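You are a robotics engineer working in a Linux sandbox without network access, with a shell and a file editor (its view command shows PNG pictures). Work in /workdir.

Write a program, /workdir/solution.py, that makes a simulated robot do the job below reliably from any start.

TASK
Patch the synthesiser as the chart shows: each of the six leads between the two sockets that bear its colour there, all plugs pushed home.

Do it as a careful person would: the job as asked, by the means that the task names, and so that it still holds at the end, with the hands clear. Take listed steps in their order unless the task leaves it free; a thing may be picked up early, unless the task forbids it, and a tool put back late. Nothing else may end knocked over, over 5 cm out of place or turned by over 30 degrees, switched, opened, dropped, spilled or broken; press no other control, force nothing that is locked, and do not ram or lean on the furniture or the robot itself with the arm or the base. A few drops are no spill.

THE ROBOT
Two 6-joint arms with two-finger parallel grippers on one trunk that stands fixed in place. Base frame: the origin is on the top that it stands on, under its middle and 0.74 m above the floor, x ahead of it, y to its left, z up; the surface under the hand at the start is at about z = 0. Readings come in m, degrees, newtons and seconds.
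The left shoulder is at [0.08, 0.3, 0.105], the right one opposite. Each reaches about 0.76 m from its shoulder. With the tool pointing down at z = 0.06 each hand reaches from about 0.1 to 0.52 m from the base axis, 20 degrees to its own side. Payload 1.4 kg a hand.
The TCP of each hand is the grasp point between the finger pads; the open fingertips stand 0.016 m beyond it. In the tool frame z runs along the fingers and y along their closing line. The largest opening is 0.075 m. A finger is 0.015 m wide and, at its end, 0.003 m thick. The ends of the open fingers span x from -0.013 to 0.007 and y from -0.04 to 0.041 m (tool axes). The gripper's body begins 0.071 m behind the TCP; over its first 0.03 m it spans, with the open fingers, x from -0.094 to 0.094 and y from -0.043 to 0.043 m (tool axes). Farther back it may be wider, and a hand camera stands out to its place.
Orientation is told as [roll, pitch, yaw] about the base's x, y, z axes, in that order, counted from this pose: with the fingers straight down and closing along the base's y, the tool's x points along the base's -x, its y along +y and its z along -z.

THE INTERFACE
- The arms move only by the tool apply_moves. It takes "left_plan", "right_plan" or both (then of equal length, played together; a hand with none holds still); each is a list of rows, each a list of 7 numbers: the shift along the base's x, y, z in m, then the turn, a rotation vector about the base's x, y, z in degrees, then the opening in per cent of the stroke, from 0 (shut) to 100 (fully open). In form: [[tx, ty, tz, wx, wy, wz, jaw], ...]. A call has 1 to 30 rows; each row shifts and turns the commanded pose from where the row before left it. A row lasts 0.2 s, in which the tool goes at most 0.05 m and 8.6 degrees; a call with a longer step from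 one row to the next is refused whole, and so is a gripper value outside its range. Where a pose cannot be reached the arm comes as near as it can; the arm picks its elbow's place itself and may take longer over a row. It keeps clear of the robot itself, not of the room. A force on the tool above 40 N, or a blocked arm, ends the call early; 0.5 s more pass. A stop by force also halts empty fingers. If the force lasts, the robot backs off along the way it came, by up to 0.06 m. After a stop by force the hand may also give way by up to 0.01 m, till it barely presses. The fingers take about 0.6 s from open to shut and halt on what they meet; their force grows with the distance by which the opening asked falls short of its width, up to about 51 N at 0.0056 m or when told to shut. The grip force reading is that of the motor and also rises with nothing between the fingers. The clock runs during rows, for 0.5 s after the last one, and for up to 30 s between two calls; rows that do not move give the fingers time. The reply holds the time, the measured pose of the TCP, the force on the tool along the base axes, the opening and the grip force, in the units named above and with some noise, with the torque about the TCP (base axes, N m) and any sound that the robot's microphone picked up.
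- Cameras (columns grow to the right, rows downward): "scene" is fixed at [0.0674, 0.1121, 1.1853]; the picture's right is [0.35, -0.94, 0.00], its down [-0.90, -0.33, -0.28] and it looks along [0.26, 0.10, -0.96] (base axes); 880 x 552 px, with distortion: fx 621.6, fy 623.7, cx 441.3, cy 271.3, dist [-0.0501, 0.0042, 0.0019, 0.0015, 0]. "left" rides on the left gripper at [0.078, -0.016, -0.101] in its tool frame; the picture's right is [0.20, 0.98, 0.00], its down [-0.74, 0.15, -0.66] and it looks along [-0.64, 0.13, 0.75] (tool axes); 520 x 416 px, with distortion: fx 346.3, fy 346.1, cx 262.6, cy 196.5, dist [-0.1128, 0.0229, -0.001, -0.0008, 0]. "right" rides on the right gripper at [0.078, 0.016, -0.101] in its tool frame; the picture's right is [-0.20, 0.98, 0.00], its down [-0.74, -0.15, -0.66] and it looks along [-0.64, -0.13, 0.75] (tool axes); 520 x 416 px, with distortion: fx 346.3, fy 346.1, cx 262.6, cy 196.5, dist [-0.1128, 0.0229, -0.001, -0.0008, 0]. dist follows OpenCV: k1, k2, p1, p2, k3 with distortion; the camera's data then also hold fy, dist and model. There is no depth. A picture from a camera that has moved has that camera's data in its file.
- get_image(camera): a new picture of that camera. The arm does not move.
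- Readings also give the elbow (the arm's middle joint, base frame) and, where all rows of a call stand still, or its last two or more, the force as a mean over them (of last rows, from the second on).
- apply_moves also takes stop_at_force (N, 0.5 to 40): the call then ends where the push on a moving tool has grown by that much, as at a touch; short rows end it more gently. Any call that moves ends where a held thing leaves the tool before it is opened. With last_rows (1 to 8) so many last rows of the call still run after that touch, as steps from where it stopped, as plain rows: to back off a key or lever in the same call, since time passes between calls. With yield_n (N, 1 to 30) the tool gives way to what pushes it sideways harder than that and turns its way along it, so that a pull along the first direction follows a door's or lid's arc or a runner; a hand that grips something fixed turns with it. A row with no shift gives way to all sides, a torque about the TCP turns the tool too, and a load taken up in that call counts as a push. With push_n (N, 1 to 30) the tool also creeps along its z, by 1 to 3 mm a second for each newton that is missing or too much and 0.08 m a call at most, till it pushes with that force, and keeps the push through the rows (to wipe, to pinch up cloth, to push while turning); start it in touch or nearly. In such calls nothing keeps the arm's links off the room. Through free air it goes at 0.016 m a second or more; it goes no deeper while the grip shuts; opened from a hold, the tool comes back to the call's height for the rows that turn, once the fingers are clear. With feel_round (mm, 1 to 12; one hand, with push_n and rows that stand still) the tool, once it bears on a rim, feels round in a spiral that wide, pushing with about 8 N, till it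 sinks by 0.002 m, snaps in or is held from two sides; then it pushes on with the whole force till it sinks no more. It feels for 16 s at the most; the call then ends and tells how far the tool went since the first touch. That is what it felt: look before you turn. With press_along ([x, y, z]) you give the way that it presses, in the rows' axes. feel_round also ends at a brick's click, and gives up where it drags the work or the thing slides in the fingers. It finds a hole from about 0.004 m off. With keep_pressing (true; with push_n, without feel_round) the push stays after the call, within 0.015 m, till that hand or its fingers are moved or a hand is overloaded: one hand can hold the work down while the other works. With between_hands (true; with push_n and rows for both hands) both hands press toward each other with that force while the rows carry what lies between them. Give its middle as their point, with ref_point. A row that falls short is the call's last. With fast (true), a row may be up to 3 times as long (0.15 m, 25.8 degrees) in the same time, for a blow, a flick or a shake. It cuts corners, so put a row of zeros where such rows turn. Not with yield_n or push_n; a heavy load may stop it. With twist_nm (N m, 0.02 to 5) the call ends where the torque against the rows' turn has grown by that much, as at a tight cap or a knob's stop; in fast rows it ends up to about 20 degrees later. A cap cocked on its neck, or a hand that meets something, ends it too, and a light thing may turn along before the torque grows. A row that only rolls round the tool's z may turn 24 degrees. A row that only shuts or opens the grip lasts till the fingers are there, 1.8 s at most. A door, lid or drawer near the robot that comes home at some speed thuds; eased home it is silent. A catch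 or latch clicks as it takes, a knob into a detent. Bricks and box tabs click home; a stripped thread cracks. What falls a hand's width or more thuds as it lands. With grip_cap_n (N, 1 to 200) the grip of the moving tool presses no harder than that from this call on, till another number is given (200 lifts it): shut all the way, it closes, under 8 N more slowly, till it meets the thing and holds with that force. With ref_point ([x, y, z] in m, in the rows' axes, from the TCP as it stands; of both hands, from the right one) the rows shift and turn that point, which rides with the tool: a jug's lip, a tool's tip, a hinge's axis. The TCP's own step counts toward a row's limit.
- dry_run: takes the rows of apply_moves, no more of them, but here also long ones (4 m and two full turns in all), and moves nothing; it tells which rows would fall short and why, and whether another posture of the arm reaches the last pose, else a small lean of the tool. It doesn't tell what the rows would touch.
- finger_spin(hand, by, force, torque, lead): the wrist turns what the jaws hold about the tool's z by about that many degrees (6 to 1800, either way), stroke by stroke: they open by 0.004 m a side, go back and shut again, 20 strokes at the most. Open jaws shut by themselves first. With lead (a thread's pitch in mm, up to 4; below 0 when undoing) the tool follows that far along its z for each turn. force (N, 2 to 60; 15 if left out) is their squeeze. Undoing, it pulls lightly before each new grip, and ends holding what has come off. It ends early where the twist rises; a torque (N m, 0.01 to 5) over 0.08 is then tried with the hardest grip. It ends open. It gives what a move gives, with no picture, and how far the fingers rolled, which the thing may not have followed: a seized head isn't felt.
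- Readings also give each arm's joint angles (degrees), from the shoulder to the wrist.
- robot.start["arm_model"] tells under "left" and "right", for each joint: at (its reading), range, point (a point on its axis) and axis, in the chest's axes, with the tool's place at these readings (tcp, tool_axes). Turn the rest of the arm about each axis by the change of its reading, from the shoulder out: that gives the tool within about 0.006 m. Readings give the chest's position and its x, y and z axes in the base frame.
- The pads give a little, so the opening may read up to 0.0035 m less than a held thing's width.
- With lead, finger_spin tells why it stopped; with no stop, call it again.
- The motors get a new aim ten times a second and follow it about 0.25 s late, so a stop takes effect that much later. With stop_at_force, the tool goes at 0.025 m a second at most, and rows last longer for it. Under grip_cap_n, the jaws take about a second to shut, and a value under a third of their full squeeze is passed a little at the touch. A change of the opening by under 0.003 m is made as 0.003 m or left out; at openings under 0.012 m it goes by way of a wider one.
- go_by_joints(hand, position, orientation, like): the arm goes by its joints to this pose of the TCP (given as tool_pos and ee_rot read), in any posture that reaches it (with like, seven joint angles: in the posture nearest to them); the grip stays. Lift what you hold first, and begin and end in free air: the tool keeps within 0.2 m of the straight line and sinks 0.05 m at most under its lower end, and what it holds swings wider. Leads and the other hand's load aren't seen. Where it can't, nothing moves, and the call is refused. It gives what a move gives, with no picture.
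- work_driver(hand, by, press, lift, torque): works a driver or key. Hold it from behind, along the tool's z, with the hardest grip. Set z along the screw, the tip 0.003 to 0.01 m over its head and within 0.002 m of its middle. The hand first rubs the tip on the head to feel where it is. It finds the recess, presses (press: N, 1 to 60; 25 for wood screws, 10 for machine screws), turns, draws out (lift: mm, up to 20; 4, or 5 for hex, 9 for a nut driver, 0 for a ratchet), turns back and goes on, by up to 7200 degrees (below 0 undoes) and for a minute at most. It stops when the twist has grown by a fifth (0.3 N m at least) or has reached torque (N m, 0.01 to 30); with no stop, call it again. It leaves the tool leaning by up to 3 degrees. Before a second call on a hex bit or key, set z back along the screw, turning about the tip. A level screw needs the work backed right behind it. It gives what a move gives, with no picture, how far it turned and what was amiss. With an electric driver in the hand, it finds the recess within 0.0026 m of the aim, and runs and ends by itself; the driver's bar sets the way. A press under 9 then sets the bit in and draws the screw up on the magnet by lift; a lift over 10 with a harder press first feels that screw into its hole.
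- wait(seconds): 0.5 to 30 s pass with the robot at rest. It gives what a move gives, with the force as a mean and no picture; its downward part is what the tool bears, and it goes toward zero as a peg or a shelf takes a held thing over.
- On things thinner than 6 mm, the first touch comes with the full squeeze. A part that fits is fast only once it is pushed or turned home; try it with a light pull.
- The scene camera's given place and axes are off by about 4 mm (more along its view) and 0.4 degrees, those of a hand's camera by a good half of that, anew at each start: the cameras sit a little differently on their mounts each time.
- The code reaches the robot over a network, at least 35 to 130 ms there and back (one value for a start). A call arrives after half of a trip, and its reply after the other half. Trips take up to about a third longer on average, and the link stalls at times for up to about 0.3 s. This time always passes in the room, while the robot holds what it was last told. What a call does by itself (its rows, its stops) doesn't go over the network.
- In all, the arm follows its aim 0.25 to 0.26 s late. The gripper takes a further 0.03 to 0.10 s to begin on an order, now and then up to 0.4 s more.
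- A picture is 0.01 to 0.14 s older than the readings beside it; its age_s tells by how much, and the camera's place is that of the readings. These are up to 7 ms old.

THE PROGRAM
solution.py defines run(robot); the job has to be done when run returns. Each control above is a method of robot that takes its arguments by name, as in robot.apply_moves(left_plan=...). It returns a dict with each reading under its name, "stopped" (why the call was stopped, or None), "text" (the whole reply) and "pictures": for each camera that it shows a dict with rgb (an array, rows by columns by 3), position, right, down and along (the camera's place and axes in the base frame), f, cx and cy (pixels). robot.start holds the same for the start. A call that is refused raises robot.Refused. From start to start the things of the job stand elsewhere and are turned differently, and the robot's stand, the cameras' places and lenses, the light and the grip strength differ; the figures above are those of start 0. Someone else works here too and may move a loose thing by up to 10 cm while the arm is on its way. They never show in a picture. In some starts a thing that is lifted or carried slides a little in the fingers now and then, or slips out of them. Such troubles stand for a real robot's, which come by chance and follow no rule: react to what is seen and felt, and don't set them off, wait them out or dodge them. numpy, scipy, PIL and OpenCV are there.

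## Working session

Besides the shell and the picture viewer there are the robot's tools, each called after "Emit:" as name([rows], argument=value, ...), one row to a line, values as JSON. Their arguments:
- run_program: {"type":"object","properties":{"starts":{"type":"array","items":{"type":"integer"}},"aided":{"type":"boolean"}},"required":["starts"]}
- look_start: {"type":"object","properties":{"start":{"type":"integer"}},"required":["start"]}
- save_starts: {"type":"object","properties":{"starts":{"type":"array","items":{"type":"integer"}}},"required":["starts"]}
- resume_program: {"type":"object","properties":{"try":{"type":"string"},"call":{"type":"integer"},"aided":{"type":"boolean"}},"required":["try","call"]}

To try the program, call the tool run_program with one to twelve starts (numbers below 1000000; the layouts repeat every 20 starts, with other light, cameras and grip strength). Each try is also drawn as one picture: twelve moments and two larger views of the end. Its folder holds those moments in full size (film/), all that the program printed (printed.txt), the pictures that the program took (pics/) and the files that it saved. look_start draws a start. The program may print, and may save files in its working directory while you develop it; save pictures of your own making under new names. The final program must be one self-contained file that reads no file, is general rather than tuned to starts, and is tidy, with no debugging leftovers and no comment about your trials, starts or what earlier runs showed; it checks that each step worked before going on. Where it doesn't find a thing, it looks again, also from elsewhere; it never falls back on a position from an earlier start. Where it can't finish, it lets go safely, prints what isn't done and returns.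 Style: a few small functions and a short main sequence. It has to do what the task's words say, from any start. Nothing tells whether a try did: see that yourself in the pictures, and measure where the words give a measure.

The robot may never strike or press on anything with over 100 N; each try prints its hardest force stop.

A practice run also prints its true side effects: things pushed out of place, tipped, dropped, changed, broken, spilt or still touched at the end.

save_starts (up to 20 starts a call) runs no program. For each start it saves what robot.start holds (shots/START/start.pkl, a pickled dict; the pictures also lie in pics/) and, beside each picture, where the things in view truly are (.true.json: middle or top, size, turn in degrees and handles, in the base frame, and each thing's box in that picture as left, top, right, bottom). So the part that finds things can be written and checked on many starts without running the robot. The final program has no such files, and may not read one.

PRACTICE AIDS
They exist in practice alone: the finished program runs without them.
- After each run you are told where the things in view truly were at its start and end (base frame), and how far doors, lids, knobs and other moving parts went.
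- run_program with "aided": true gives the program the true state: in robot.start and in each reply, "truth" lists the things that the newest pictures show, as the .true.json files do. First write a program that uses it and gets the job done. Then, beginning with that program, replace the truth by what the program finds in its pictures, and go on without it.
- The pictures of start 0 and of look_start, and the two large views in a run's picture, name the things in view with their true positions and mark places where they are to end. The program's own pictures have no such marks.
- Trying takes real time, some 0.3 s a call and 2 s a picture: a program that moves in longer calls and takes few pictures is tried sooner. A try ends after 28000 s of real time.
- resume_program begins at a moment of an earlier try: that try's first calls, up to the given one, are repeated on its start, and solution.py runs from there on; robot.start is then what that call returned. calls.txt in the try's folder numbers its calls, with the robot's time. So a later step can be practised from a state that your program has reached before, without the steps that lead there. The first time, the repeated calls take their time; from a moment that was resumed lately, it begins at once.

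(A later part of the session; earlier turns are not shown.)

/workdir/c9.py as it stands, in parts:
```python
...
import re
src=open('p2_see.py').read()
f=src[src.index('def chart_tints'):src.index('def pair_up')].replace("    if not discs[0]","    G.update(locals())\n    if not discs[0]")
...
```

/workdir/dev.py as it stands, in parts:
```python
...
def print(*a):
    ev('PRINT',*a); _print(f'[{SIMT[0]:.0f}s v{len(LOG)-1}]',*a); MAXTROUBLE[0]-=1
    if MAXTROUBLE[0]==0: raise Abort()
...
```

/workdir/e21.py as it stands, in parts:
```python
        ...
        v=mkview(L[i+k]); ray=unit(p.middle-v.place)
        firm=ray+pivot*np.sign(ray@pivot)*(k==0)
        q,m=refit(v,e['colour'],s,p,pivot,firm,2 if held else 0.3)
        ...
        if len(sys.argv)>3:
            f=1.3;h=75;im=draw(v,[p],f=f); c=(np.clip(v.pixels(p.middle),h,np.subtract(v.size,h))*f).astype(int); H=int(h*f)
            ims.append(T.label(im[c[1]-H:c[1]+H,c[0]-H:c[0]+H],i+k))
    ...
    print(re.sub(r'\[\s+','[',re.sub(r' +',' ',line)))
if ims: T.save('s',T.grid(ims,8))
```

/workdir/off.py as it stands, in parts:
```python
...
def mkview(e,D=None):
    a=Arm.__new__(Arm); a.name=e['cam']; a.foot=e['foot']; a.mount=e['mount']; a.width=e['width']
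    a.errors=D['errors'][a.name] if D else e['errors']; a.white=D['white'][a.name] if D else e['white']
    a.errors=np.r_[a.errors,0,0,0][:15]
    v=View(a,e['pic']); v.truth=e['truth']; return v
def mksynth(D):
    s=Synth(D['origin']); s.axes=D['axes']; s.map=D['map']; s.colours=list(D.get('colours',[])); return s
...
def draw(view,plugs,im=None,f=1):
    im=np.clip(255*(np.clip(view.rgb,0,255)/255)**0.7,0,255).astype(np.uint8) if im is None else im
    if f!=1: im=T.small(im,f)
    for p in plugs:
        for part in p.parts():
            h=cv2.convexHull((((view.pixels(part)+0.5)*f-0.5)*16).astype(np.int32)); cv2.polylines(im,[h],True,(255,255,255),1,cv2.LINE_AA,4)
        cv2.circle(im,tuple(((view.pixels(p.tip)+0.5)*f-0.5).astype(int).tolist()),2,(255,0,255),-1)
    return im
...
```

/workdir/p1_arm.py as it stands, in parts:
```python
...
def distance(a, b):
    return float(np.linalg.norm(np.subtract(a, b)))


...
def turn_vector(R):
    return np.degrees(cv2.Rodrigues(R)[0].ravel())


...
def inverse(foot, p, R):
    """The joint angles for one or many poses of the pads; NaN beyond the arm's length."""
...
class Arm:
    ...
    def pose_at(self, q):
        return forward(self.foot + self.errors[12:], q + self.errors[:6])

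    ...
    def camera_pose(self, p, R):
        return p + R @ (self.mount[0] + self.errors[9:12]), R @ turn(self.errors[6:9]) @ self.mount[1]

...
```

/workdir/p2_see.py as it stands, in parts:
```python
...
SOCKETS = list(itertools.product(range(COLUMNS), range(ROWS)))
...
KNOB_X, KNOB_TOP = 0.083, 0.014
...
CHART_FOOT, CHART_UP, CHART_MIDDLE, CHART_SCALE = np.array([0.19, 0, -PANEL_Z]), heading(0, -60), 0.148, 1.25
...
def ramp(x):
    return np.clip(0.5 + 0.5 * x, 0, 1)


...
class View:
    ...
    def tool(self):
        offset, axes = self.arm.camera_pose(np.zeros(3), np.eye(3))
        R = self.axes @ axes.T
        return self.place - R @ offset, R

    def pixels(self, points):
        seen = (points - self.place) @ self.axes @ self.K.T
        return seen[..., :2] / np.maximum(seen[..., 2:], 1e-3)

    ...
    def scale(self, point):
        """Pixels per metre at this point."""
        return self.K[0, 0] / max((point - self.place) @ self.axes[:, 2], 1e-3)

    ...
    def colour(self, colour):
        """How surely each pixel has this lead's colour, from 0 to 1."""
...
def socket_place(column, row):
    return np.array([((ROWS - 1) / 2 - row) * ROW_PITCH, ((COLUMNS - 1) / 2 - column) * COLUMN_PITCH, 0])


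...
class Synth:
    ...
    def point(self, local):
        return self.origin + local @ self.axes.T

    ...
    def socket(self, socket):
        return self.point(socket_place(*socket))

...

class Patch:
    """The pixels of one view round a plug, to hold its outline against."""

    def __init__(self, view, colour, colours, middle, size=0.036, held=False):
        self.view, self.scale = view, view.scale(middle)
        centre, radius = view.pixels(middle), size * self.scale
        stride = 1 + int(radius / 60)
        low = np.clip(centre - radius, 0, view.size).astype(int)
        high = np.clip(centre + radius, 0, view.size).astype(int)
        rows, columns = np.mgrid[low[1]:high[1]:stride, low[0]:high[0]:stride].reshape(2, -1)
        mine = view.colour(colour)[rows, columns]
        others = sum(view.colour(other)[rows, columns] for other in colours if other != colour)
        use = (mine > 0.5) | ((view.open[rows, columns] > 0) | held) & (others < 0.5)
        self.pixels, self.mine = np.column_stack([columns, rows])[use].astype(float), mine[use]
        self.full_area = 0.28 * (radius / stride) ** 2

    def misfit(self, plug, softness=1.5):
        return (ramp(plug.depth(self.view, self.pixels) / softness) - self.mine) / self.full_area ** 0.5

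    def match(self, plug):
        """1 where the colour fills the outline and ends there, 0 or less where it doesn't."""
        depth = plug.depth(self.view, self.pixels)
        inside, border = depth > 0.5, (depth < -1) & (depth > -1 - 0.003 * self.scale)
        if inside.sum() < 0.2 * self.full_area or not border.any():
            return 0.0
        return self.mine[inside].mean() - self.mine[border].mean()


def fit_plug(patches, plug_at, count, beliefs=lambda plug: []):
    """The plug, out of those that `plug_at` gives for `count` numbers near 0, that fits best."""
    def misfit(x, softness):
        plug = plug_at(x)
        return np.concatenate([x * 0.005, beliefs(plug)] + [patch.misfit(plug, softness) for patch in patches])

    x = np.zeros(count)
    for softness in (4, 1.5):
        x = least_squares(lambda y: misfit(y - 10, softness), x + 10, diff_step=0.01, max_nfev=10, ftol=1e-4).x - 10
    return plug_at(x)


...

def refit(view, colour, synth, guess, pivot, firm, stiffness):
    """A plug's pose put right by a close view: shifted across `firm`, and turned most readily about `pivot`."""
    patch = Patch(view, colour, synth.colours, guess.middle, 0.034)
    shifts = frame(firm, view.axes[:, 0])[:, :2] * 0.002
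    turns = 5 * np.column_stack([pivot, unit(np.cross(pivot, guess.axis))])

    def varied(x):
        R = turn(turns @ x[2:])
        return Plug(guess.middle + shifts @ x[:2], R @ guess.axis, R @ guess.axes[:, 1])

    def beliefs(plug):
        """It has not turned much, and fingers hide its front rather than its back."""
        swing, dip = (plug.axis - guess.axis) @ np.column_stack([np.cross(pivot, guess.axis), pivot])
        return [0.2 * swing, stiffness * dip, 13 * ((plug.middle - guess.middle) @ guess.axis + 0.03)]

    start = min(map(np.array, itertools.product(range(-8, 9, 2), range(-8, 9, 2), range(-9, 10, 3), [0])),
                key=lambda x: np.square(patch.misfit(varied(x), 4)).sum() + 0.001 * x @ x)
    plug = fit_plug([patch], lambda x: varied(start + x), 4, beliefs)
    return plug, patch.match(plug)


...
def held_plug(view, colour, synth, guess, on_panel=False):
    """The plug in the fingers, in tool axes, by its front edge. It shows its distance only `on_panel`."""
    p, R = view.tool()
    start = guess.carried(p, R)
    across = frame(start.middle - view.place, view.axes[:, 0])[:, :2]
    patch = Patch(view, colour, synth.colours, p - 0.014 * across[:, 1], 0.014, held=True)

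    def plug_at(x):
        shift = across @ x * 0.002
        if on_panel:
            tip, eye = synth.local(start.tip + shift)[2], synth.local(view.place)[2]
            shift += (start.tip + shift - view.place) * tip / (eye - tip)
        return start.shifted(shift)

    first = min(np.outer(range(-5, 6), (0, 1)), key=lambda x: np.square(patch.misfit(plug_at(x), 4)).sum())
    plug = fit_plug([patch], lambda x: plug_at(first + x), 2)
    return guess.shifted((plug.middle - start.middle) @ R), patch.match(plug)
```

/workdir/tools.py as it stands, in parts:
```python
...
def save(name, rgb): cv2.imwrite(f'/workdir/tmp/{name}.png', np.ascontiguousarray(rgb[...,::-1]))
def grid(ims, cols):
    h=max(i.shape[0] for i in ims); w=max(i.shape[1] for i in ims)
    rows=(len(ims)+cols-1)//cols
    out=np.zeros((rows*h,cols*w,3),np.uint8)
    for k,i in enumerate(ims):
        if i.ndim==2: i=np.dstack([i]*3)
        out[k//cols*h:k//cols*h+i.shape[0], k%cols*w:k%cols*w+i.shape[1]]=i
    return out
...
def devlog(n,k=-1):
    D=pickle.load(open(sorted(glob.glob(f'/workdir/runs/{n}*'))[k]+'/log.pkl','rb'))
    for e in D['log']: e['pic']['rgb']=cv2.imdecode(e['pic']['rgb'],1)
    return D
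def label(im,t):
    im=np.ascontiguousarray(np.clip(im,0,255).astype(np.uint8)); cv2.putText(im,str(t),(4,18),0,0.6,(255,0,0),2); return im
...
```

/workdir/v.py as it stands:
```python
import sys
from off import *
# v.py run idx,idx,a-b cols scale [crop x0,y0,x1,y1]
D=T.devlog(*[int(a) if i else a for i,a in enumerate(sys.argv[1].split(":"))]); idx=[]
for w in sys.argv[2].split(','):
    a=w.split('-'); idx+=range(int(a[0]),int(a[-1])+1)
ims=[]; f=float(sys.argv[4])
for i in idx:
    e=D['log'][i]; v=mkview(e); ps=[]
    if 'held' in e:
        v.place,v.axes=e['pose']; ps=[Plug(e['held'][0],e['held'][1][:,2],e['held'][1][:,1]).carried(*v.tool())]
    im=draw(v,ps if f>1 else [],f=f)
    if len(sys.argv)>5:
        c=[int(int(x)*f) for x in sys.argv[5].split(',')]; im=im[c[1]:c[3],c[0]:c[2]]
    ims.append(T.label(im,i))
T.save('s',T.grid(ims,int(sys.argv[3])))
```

View /workdir/tmp/s.png

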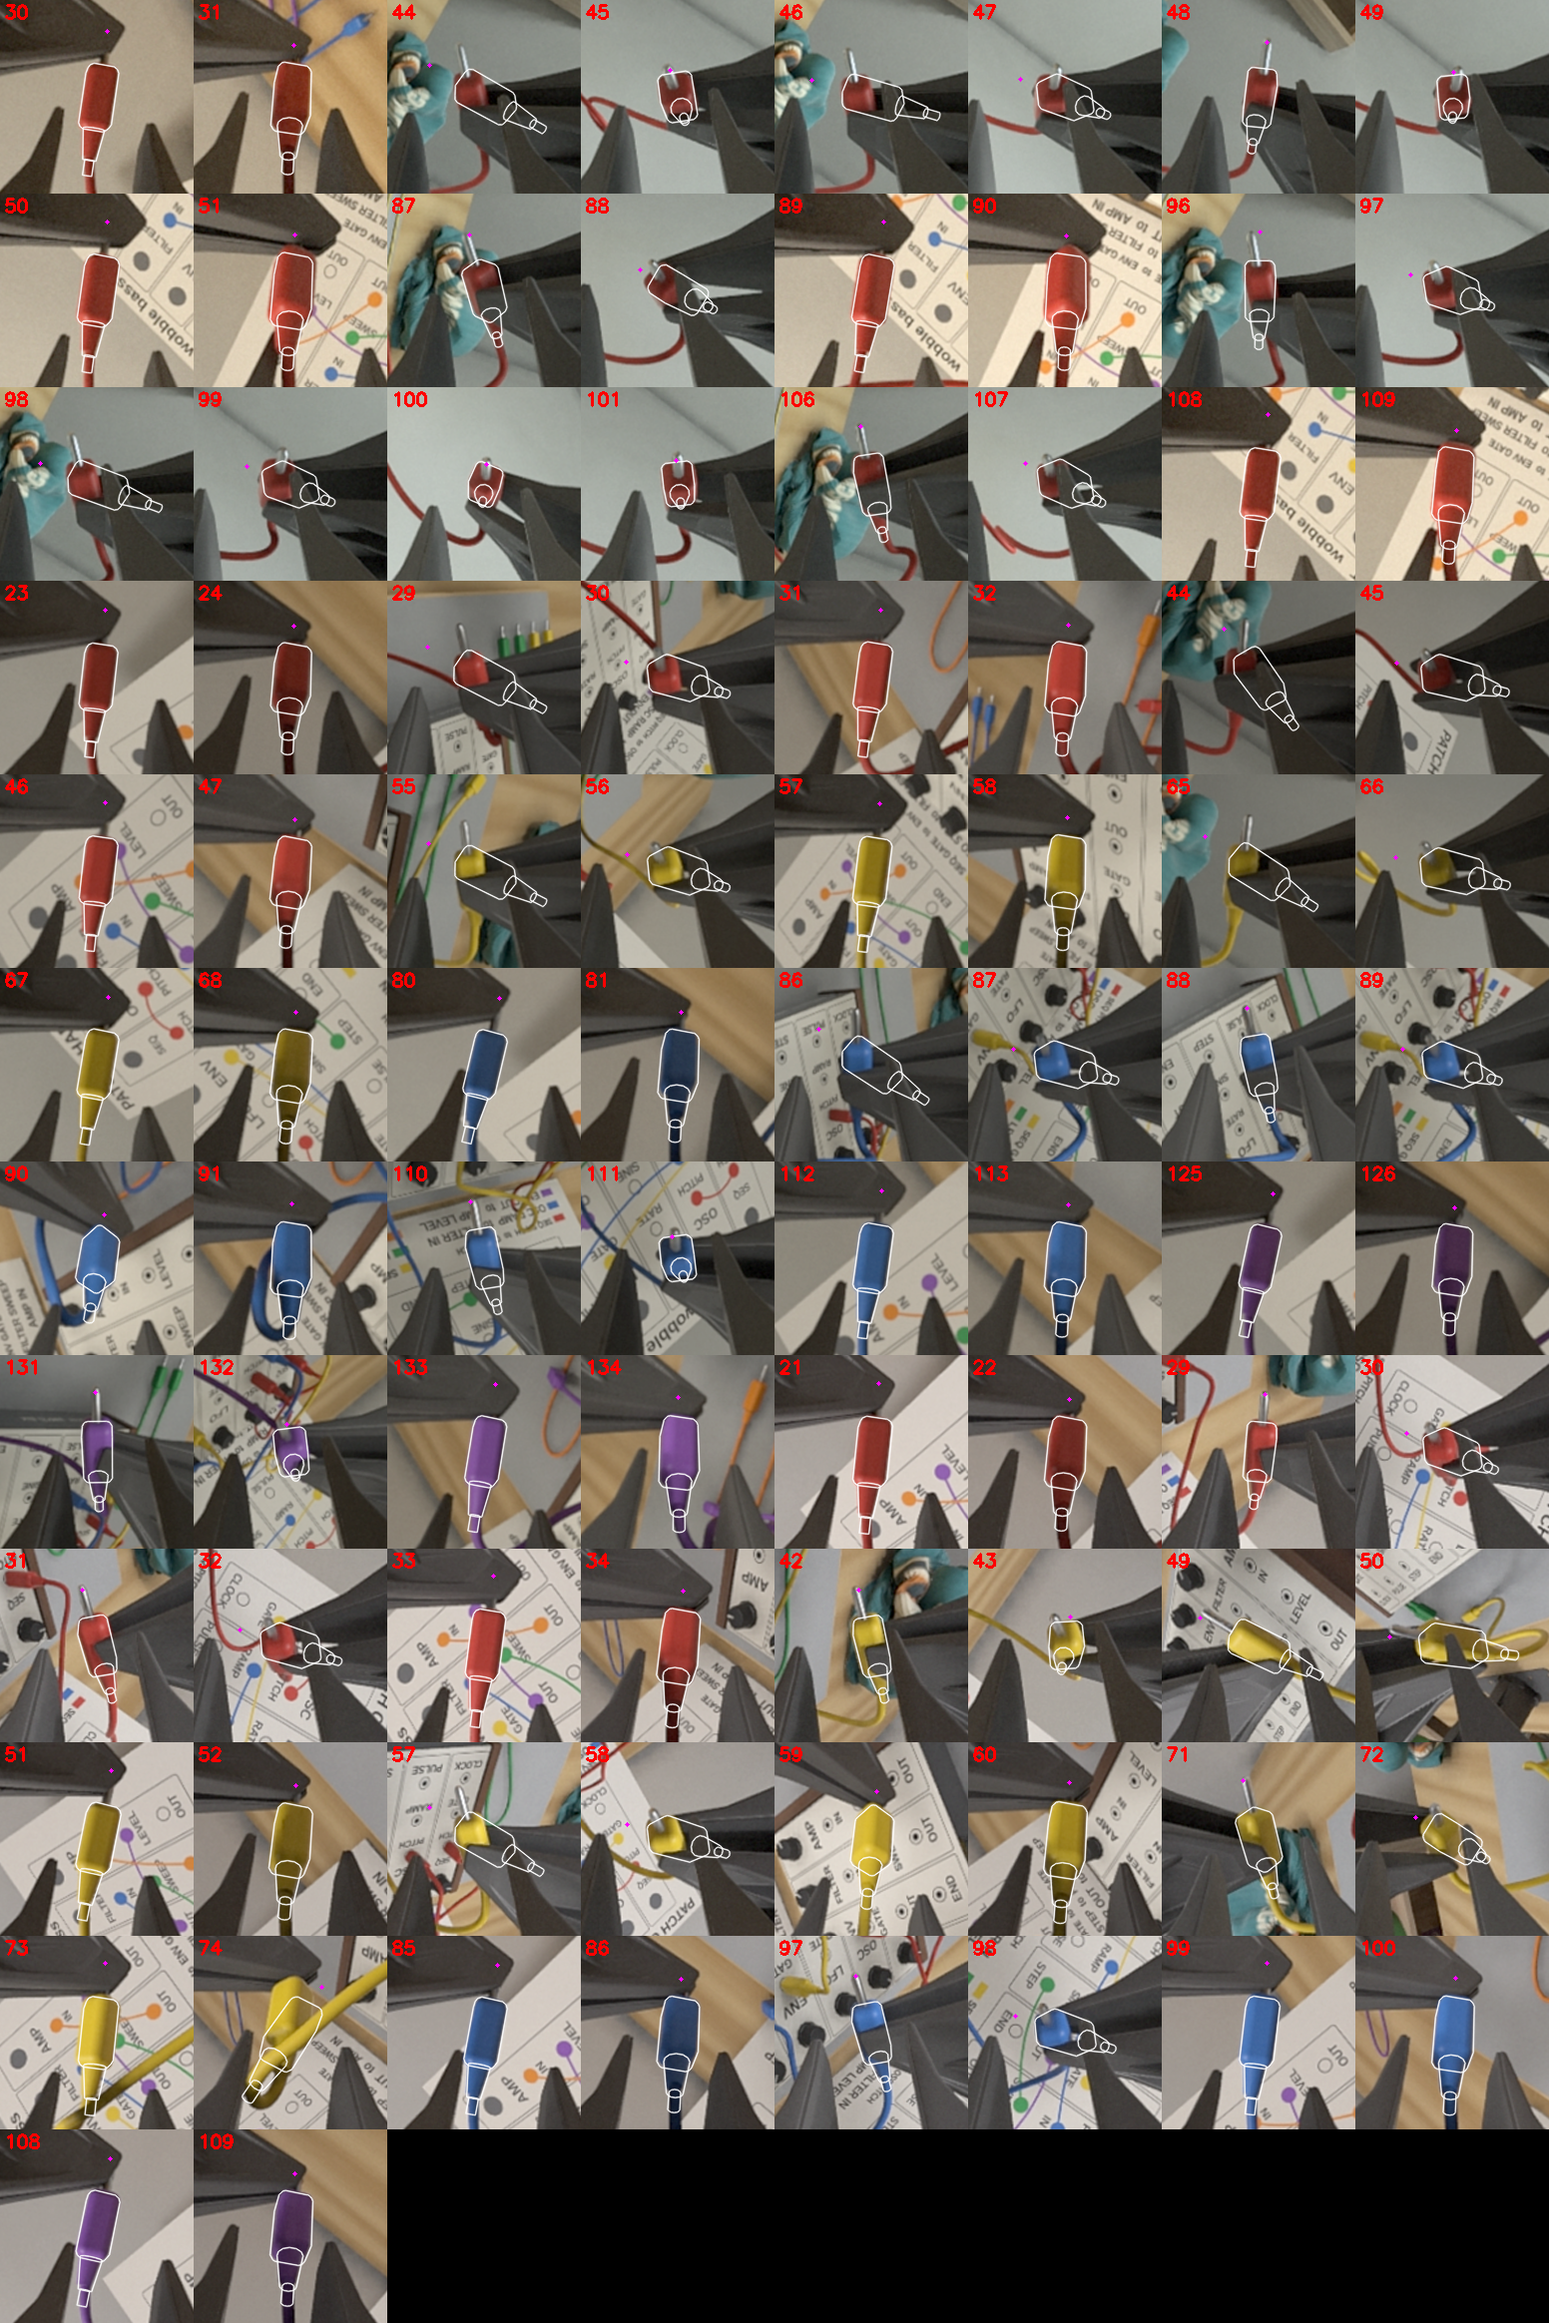

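```bash
cd /workdir && cat > e22.py <<'E'
from off import *
for run,idx in (('038_start0',(30,50,89,108)),('038_start3',(31,46)),('038_start7',(73,))):
  D=T.devlog(run); L=D['log']
  for i in idx:
    for k in (0,1):
        e=L[i+k]; v=mkview(e); p,R=v.tool()
        g=L[i+k]['guess'][0]
        print(run,i+k,'guess in tool',((g-p)@R*1000).round(),'q',inverse(e['foot'],*v.read).round(),'F',e['force'],'p',p.round(3))
E
python3 e22.py; python3 v.py 038:0 50,51,89,90 2 1.2
```

```text
038_start0 30 guess in tool [-2. -1. 41.] q [-71.  -4.  32.  -5.  45. -71.] F [-0.7, -4.1, 2.0] p [ 0.314 -0.085  0.185]
038_start0 31 guess in tool [-3.  2. 19.] q [-49.  -0.  17.  15.  -5. -63.] F [-5.8, 3.8, -3.4] p [ 0.34  -0.083  0.19 ]
038_start0 50 guess in tool [ 5.  0. 39.] q [ 49. -45.  37.  62. -74.  27.] F [-1.8, 2.3, 4.0] p [0.274 0.276 0.237]
038_start0 51 guess in tool [ 1. -3. 16.] q [ 22. -19.  11.  77. -49.  27.] F [-2.2, -1.1, -7.0] p [0.296 0.263 0.235]
038_start0 89 guess in tool [ 4.  0. 40.] q [ 49. -46.  40.  61. -73.  28.] F [-0.5, 1.8, 2.1] p [0.272 0.274 0.226]
038_start0 90 guess in tool [ 2. -2. 16.] q [ 19. -20.  13.  74. -45.  25.] F [-3.2, -1.9, -6.0] p [0.297 0.259 0.223]
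038_start0 108 guess in tool [ 6.  1. 40.] q [ 49. -47.  40.  61. -73.  27.] F [-0.7, 2.7, 3.3] p [0.271 0.273 0.228]
038_start0 109 guess in tool [ 3. -3. 17.] q [ 21. -19.  13.  76. -47.  27.] F [-2.8, -2.3, -4.8] p [0.297 0.262 0.222]
038_start3 31 guess in tool [-2.  1. 41.] q [-36. -45.  36.  46. -25. -60.] F [0.7, 1.9, 1.1] p [0.185 0.081 0.241]
038_start3 32 guess in tool [ 1. -2. 18.] q [-25. -10.  20.  65. -56. -28.] F [-1.6, 1.5, -0.2] p [0.204 0.063 0.227]
038_start3 46 guess in tool [ 0.  0. 41.] q [ -9. -28.  33.  28. -37. -37.] F [0.1, 1.4, 2.2] p [0.329 0.129 0.236]
038_start3 47 guess in tool [-4.  0. 19.] q [ -8.  11.  -7.  75. -54.  -5.] F [-7.9, -1.2, -5.3] p [0.349 0.117 0.232]
038_start7 73 guess in tool [-1.  1. 41.] q [ -8. -29.  32.  30. -39. -40.] F [-2.3, 0.2, 0.3] p [0.328 0.129 0.24 ]
038_start7 74 guess in tool [ 1. -0. 19.] q [ -7.   9.  -5.  72. -56.  -9.] F [-5.5, -0.6, -5.1] p [0.35  0.115 0.232]
```

View /workdir/tmp/s.png

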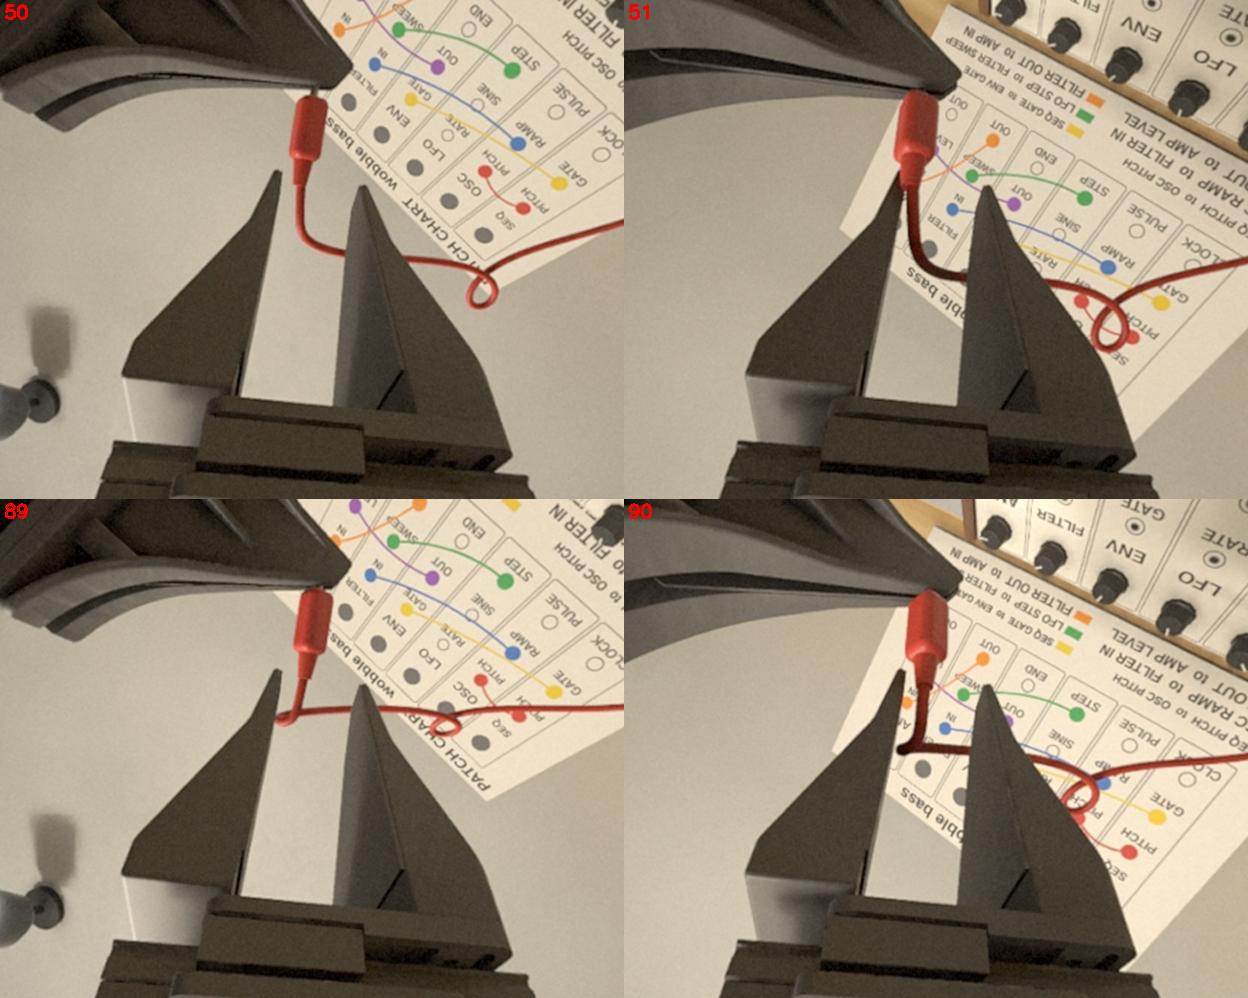

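```bash
cd /workdir && cat > e22.py <<'E'
from off import *
for run,idx in (('038_start0',(50,89,108)),):
  D=T.devlog(run); L=D['log']; print(D['errors'])
  for i in idx:
    for k in (0,1):
        e=L[i+k]; v=mkview(e); p,R=v.tool()
        g=L[i+k]['guess'][0]
        tr=min([t for t in e['truth'] if t['name']=='red plug'],key=lambda t:distance(t['centre'],g))
        print(i+k,tr['centre'],tr['tilt'],tr['yaw'],g.round(3),((np.array(tr['centre'])-p)@R*1000).round())
E
python3 e22.py
```

```text
{'left': array([ 0.1566,  0.073 , -0.1751,  4.4435,  0.6378, -0.3583,  0.0239, -0.0988,  0.0324,  0.0011, -0.0009, -0.0008,  0.0167,  0.0006, -0.0033]), 'right': array([-0.5808,  1.2751, -0.872 ,  5.6047,  1.2919,  0.2427, -0.1975,  0.1229,  0.0417,  0.0028, -0.0009,  0.0002,  0.0215, -0.0041,  0.001 ])}
50 [0.302, 0.247, 0.228] 39 155.0 [0.304 0.255 0.223] [ 4. -9. 40.]
51 [0.302, 0.247, 0.228] 39 155.0 [0.302 0.251 0.226] [-0. -7. 17.]
89 [0.302, 0.243, 0.213] 38 36.0 [0.303 0.252 0.212] [ 6. -8. 44.]
90 [0.302, 0.243, 0.213] 38 36.0 [0.302 0.248 0.212] [ 1. -6. 19.]
108 [0.302, 0.245, 0.212] 38 -112.0 [0.301 0.252 0.213] [ 8. -4. 44.]
109 [0.302, 0.245, 0.212] 38 -112.0 [0.301 0.249 0.211] [ 1. -7. 19.]
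```

```bash
cd /workdir && cat > e23.py <<'E'
from off import *
ims=[]
for run,idx in (('038_start0',(50,51,90,31)),('038_start3',(32,47))):
  D=T.devlog(run); L=D['log']; s=mksynth(D)
  for i in idx:
        v=mkview(L[i]); im=draw(v,[])
        pts=[s.socket(k) for k in SOCKETS]+[s.point(socket_place(c,0)*Y+KNOB_X*X+KNOB_TOP*Z) for c in range(6)]
        pts+=[s.point(CHART_FOOT+CHART_UP*(CHART_MIDDLE+socket_place(*k)[0]*1.25)+Y*socket_place(*k)[1]*1.25) for k in SOCKETS]
        for p in v.pixels(np.array(pts)): cv2.circle(im,tuple(np.clip(p,-999,999).astype(int).tolist()),3,(0,255,255),-1)
        ims.append(T.label(im,i))
T.save('s',T.grid(ims,3))
E
python3 e23.py
```

```text
(no output)
```

View /workdir/tmp/s.png

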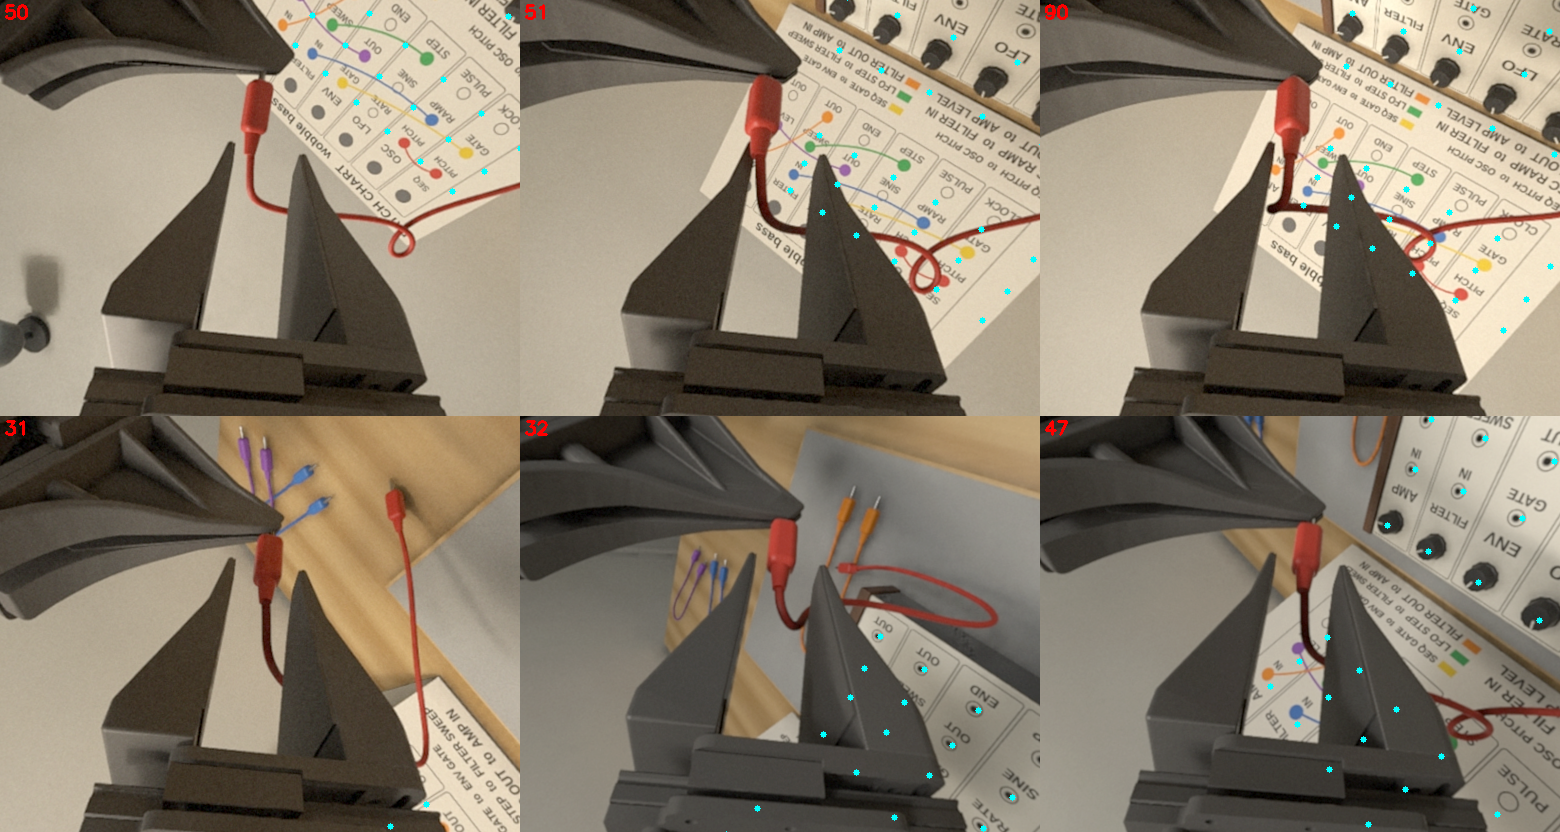

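```bash
cd /workdir && cat > e24.py <<'E'
from off import *
D=T.devlog('038_start0'); L=D['log']; s=mksynth(D)
e=L[51]; v=mkview(e); a=v.arm
kn=np.array([s.point(socket_place(c,0)*Y+KNOB_X*X+KNOB_TOP*Z) for c in range(6)])
plug=np.array([0.302,0.247,0.228])
print(v.pixels(kn).round().tolist(), v.pixels(plug).round(), distance(plug,v.place))
q=inverse(a.foot,*v.read); k0=v.pixels(kn); p0=v.pixels(plug)
for j in range(6):
    v.place,v.axes=a.camera_pose(*a.pose_at(q-4*np.eye(6)[j]))
    print(j,(v.pixels(kn)-k0)[2:].round().tolist(),(v.pixels(plug)-p0).round(),round(distance(plug,v.place),3))
for run in ('038_start0','038_start3','038_start7','037_start10'):
  D=T.devlog(run); print(run,D['errors']['left'][:6].round(1),D['errors']['right'][:6].round(1))
  out=[]
  for i,e in enumerate(D['log']):
    if 'held' in e and (i==0 or 'held' not in D['log'][i-1]):
        v=mkview(e); q=inverse(v.arm.foot,*v.read); p,R=v.tool(); v.place,v.axes=e['pose']; p1,R1=v.tool()
        print('  ',i,q.round().astype(int),'pitch',q[1:4].sum().round(),e['located'],((p1-p)*1000).round(),turn_vector(R1@R.T).round(1))
E
python3 e24.py
```

```text
[[591.0, 176.0], [523.0, 144.0], [463.0, 117.0], [409.0, 92.0], [362.0, 70.0], [319.0, 51.0]] [248. 139.] 0.1539133890136391
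0 [[32.0, 13.0], [27.0, 14.0], [24.0, 15.0], [22.0, 17.0]] [29. 21.] 0.15
1 [[14.0, -22.0], [12.0, -19.0], [11.0, -17.0], [10.0, -15.0]] [25. -7.] 0.163
2 [[17.0, -44.0], [13.0, -41.0], [10.0, -39.0], [8.0, -36.0]] [ 15. -44.] 0.155
3 [[6.0, -35.0], [1.0, -33.0], [-2.0, -31.0], [-5.0, -30.0]] [-17. -26.] 0.146
4 [[37.0, 1.0], [34.0, -2.0], [32.0, -4.0], [31.0, -6.0]] [30. -5.] 0.151
5 [[-7.0, 13.0], [-3.0, 10.0], [-1.0, 7.0], [0.0, 5.0]] [7. 0.] 0.154
038_start0 [ 0.2  0.1 -0.2  4.4  0.6 -0.4] [-0.6  1.3 -0.9  5.6  1.3  0.2]
   32 [18  5 12 53 -1  1] pitch 70.0 True [-1. -1. -1.] [-0.3 -0.2  0. ]
   52 [10  2 14 53  0  0] pitch 69.0 True [-1. -1. -1.] [-0.4 -0.3 -0. ]
   91 [10  3 14 53 -1  1] pitch 70.0 True [-1. -1. -1.] [-0.4 -0.3  0. ]
   110 [10  3 14 52 -1  1] pitch 69.0 True [-1. -1. -1.] [-0.6 -0.2 -0. ]
038_start3 [ 0.6  0.2  0.1  1.1 -0.7 -1.9] [-0.8  0.9 -0.4  1.9  1.6 -1.7]
   33 [-10   0  18  55   1   1] pitch 74.0 True [-1.  1.  0.] [-0.1  0.3  0.1]
   48 [-18   2  16  55   1   1] pitch 73.0 True [-1. -0.  0.] [ 0.1  0.2 -0.2]
   59 [-11  -8  26  56   1   1] pitch 73.0 True [-1. -1.  0.] [ 0.   0.2 -0.1]
   69 [-33  10   6  56   1   1] pitch 73.0 True [-1.  2. -0.] [0.2 0.4 0.1]
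   92 [-38  17  -1  58  -3  16] pitch 73.0 True [ 0.  3. -1.] [ 0.4  0.3 -0. ]
   114 [-20  -6  23  55   1   1] pitch 73.0 True [-1.  0.  0.] [ 0.   0.2 -0. ]
038_start7 [0.  0.2 0.1 1.9 0.6 1.2] [-0.3  1.  -0.1  1.7  0.4 -2.6]
   23 [-16   7  10  56  -1  -1] pitch 73.0 True [-0. -1.  0.] [ 0.   0.1 -0.2]
   35 [-23  10   6  56  -1  -1] pitch 72.0 True [-0. -0.  0.] [ 0.1  0.  -0.1]
   61 [-17   0  18  55  -1  -1] pitch 72.0 True [-0. -0.  0.] [0.1 0.1 0. ]
   75 [-36  21  -7  59  -1  -1] pitch 72.0 True [-0. -0. -1.] [ 0.2  0.3 -0. ]
   87 [-40  28 -17  62  -5  13] pitch 73.0 True [-2. -1. -1.] [ 0.3  0.2 -0.2]
   101 [-26   3  14  55  -1  -1] pitch 72.0 True [-0.  0.  0.] [0.1 0.1 0.1]
   110 [-48  30 -21  63  -1  -2] pitch 72.0 True [-2. -1. -1.] [ 0.3  0.3 -0.2]
037_start10 [-0.   0.3  0.2 -5.   1.2 -7.3] [-0.2  0.7 -0.2 -3.   0.1  0.5]
   21 [ 2  9  9 61 -1  7] pitch 79.0 True [-1. -0. -0.] [-0.3  0.2 -0.1]
   32 [ 9  9  9 61 -1  6] pitch 79.0 True [-1. -1. -1.] [-0.2  0.2 -0.1]
   46 [10  1 17 61  0  5] pitch 79.0 True [-1. -1. -0.] [-0.2  0.1 -0. ]
   77 [-13  12   6  62  -2   8] pitch 80.0 True [-1.  1. -1.] [0.1 0.2 0.1]
   89 [-21  15   2  63  -2   8] pitch 79.0 True [-1.  1. -1.] [ 0.1  0.2 -0. ]
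   99 [ 1  1 17 61 -1  7] pitch 79.0 True [-2. -1. -0.] [ 0.  0. -0.]
   108 [-30  12   5  62  -2   9] pitch 79.0 True [-1.  1. -1.] [0.3 0.1 0. ]
   143 [-16   4  14  61  -2   8] pitch 79.0 True [-1.  0. -1.] [0.1 0.1 0.1]
   153 [-26   1  18  61  -2   9] pitch 79.0 True [-1.  1. -1.] [ 0.2 -0.1 -0. ]
   167 [-27  20  -4  64   2  -6] pitch 80.0 True [-1.  1. -1.] [0.1 0.4 0. ]
   185 [-8 -6 24 61 -1  8] pitch 79.0 False [0. 0. 0.] [0. 0. 0.]
```

```bash
cd /workdir && python3 - <<'E'
s=open('p2_see.py').read()
old=s[s.index("class Patch:"):s.index("def fit_plug(")]
s=s.replace(old,'''class Patch:
    """The pixels of one view round a plug, to hold its outline against. Where fingers are, they weigh `hidden`."""

    def __init__(self, view, colour, colours, middle, size=0.036, hidden=0.0):
        self.view, self.scale = view, view.scale(middle)
        centre, radius = view.pixels(middle), size * self.scale
        stride = 1 + int(radius / 60)
        low = np.clip(centre - radius, 0, view.size).astype(int)
        high = np.clip(centre + radius, 0, view.size).astype(int)
        rows, columns = np.mgrid[low[1]:high[1]:stride, low[0]:high[0]:stride].reshape(2, -1)
        mine = view.colour(colour)[rows, columns]
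        others = sum(view.colour(other)[rows, columns] for other in colours if other != colour)
        weights = np.where(mine > 0.5, 1, np.maximum(view.open[rows, columns], hidden) * (others < 0.5))
        use = weights > 0
        self.pixels, self.mine, self.weights = np.column_stack([columns, rows])[use].astype(float), mine[use], weights[use]
        self.full_area = 0.28 * (radius / stride) ** 2

    def misfit(self, plug, softness=1.5):
        return (ramp(plug.depth(self.view, self.pixels) / softness) - self.mine) * self.weights / self.full_area ** 0.5

    def match(self, plug):
        """1 where the colour fills the outline and ends there, 0 or less where it doesn't."""
        depth = np.where(self.weights == 1, plug.depth(self.view, self.pixels), 0)
        inside, border = depth > 0.5, (depth < -1) & (depth > -1 - 0.003 * self.scale)
        if inside.sum() < 0.15 * self.full_area or not border.any():
            return 0.0
        return self.mine[inside].mean() - self.mine[border].mean()


''')
s=s.replace("0.014, held=True)","0.014, hidden=1)")
s=s.replace("patch = Patch(view, colour, synth.colours, guess.middle, 0.034)\n    shifts","patch = Patch(view, colour, synth.colours, guess.middle, 0.034, HID)\n    shifts")
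s=s.replace("return [0.2 * swing, stiffness * dip, 13 * (","return [SW * swing, stiffness * dip, BK * (")
s=s.replace("def refit(view,","HID,SW,BK=0.4,0.3,6\ndef refit(view,")
s=s.replace("+ 0.001 * x @ x)","+ x @ (x * [0.0005, 0.0005, SW * SW / 130, 0]))")
open('p2_see.py','w').write(s)
s=open('e21.py').read()
s=s.replace("firm=ray+pivot*np.sign(ray@pivot)*(k==0)","firm=ray+pivot*np.sign(ray@pivot) if k==0 else v.tool()[1][:,2]; v.open=cv2.imdecode(L[i+k]['open'],0)/255.0")
s=s.replace("ims=[]","ims=[]\nimport off,os\nexec(os.environ.get('SET',''),off.__dict__)")
s=s.replace("f=1.3;h=75","f=1.3;h=60").replace("T.grid(ims,8)","T.grid(ims,10)")
open('e21.py','w').write(s)
E
time python3 e21.py 038_start0,038_start3,038_start7 r 1
```

```text
038_start0
44 rH red d[0 1 3] t1 m0.85 d[0 1 2] t4 m0.86 err[-2 3 0] old[-2 5 -4] tilt54/57 yaw-42
46 rH red d[6 -2 -9] t8 m0.90 d[-3 3 5] t1 m0.94 err[-1 5 -8] old[0 6 -11] tilt50/57 yaw-38
48 rH red d[1 -2 -5] t5 m0.87 d[-4 2 4] t4 m0.93 err[-1 7 -12] old[2 7 -11] tilt48/55 yaw-38
87 rH red d[-2 2 0] t1 m0.71 d[2 -1 1] t5 m0.87 err[2 1 0] old[3 3 -3] tilt67/68 yaw31
96 rH red d[0 1 5] t3 m0.85 d[1 0 1] t4 m0.91 err[-1 4 -2] old[-2 4 -4] tilt57/59 yaw-40
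98 rH red d[7 -2 -8] t10 m0.78 d[-3 3 5] t1 m0.93 err[-1 5 -8] old[0 11 -19] tilt54/59 yaw-37
100 rH red d[-5 -3 -3] t10 m0.95 d[-1 1 1] t3 m0.93 err[-4 8 -18] old[-5 10 -24] tilt55/58 yaw-40
106 rH red d[-1 0 2] t1 m0.82 d[1 0 0] t2 m0.90 err[-1 2 -2] old[-2 2 -2] tilt74/72 yaw6
038_start3
29 rH red d[2 0 0] t4 m0.79 d[1 0 1] t3 m0.93 err[3 -2 -5] old[2 -2 -6] tilt80/100 yaw-6
44 rH red d[4 0 -2] t16 m0.81 d[-1 0 0] t5 m0.73 err[-2 -1 -6] old[-1 -2 -4] tilt77/70 yaw-34
55 rH yel d[1 -1 -3] t8 m0.81 d[0 1 2] t12 m0.82 err[3 -1 -4] old[4 0 -5] tilt84/84 yaw-5
65 rH yel d[0 0 0] t20 m0.83 d[0 0 -1] t2 m0.89 err[-1 -1 -6] old[0 -1 -5] tilt78/74 yaw-31
86 rH blu d[2 0 -1] t11 m0.81 d[1 1 2] t1 m0.88 err[4 1 -4] old[3 4 -9] tilt73/106 yaw22
88 rH blu d[-1 0 -1] t1 m0.81 d[1 0 0] t10 m0.96 err[4 4 -9] old[4 3 -8] tilt66/106 yaw16
110 rH blu d[1 1 3] t2 m0.91 d[1 0 -1] t1 m0.95 err[0 2 -6] old[1 1 -5] tilt73/74 yaw24
131 rH pur d[-5 0 -1] t11 m0.81 d[1 0 0] t2 m0.87 err[3 -2 -6] old[2 -2 -7] tilt88/88 yaw4
038_start7
29 rH red d[-2 -1 -2] t17 m0.90 d[1 1 1] t9 m0.86 err[1 0 -2] old[2 4 -7] tilt81/89 yaw-4
31 rH red d[-2 -1 -2] t1 m0.88 d[2 -1 -1] t1 m0.87 err[1 3 -10] old[0 1 -7] tilt90/88 yaw-0
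42 rH yel d[3 0 -2] t1 m0.83 d[0 0 0] t2 m0.66 err[4 -2 -5] old[4 -2 -4] tilt79/74 yaw7
49 rH yel d[-6 1 4] t44 m0.87 d[-1 -1 -2] t9 m0.62 err[-3 2 0] old[0 0 3] tilt60/118 yaw-2
57 rH yel d[2 0 -2] t2 m0.86 d[0 -1 -2] t18 m0.62 err[3 -1 -7] old[3 -2 -5] tilt85/73 yaw2
71 rH yel d[-1 2 3] t2 m0.85 d[1 0 2] t4 m0.89 err[3 3 4] old[3 5 0] tilt67/109 yaw-6
97 rH blu d[0 0 -2] t2 m0.87 d[1 0 0] t2 m0.86 err[2 0 -5] old[1 -1 -5] tilt87/91 yaw-2
real	0m56.697s
user	0m56.655s
sys	0m0.428s
```

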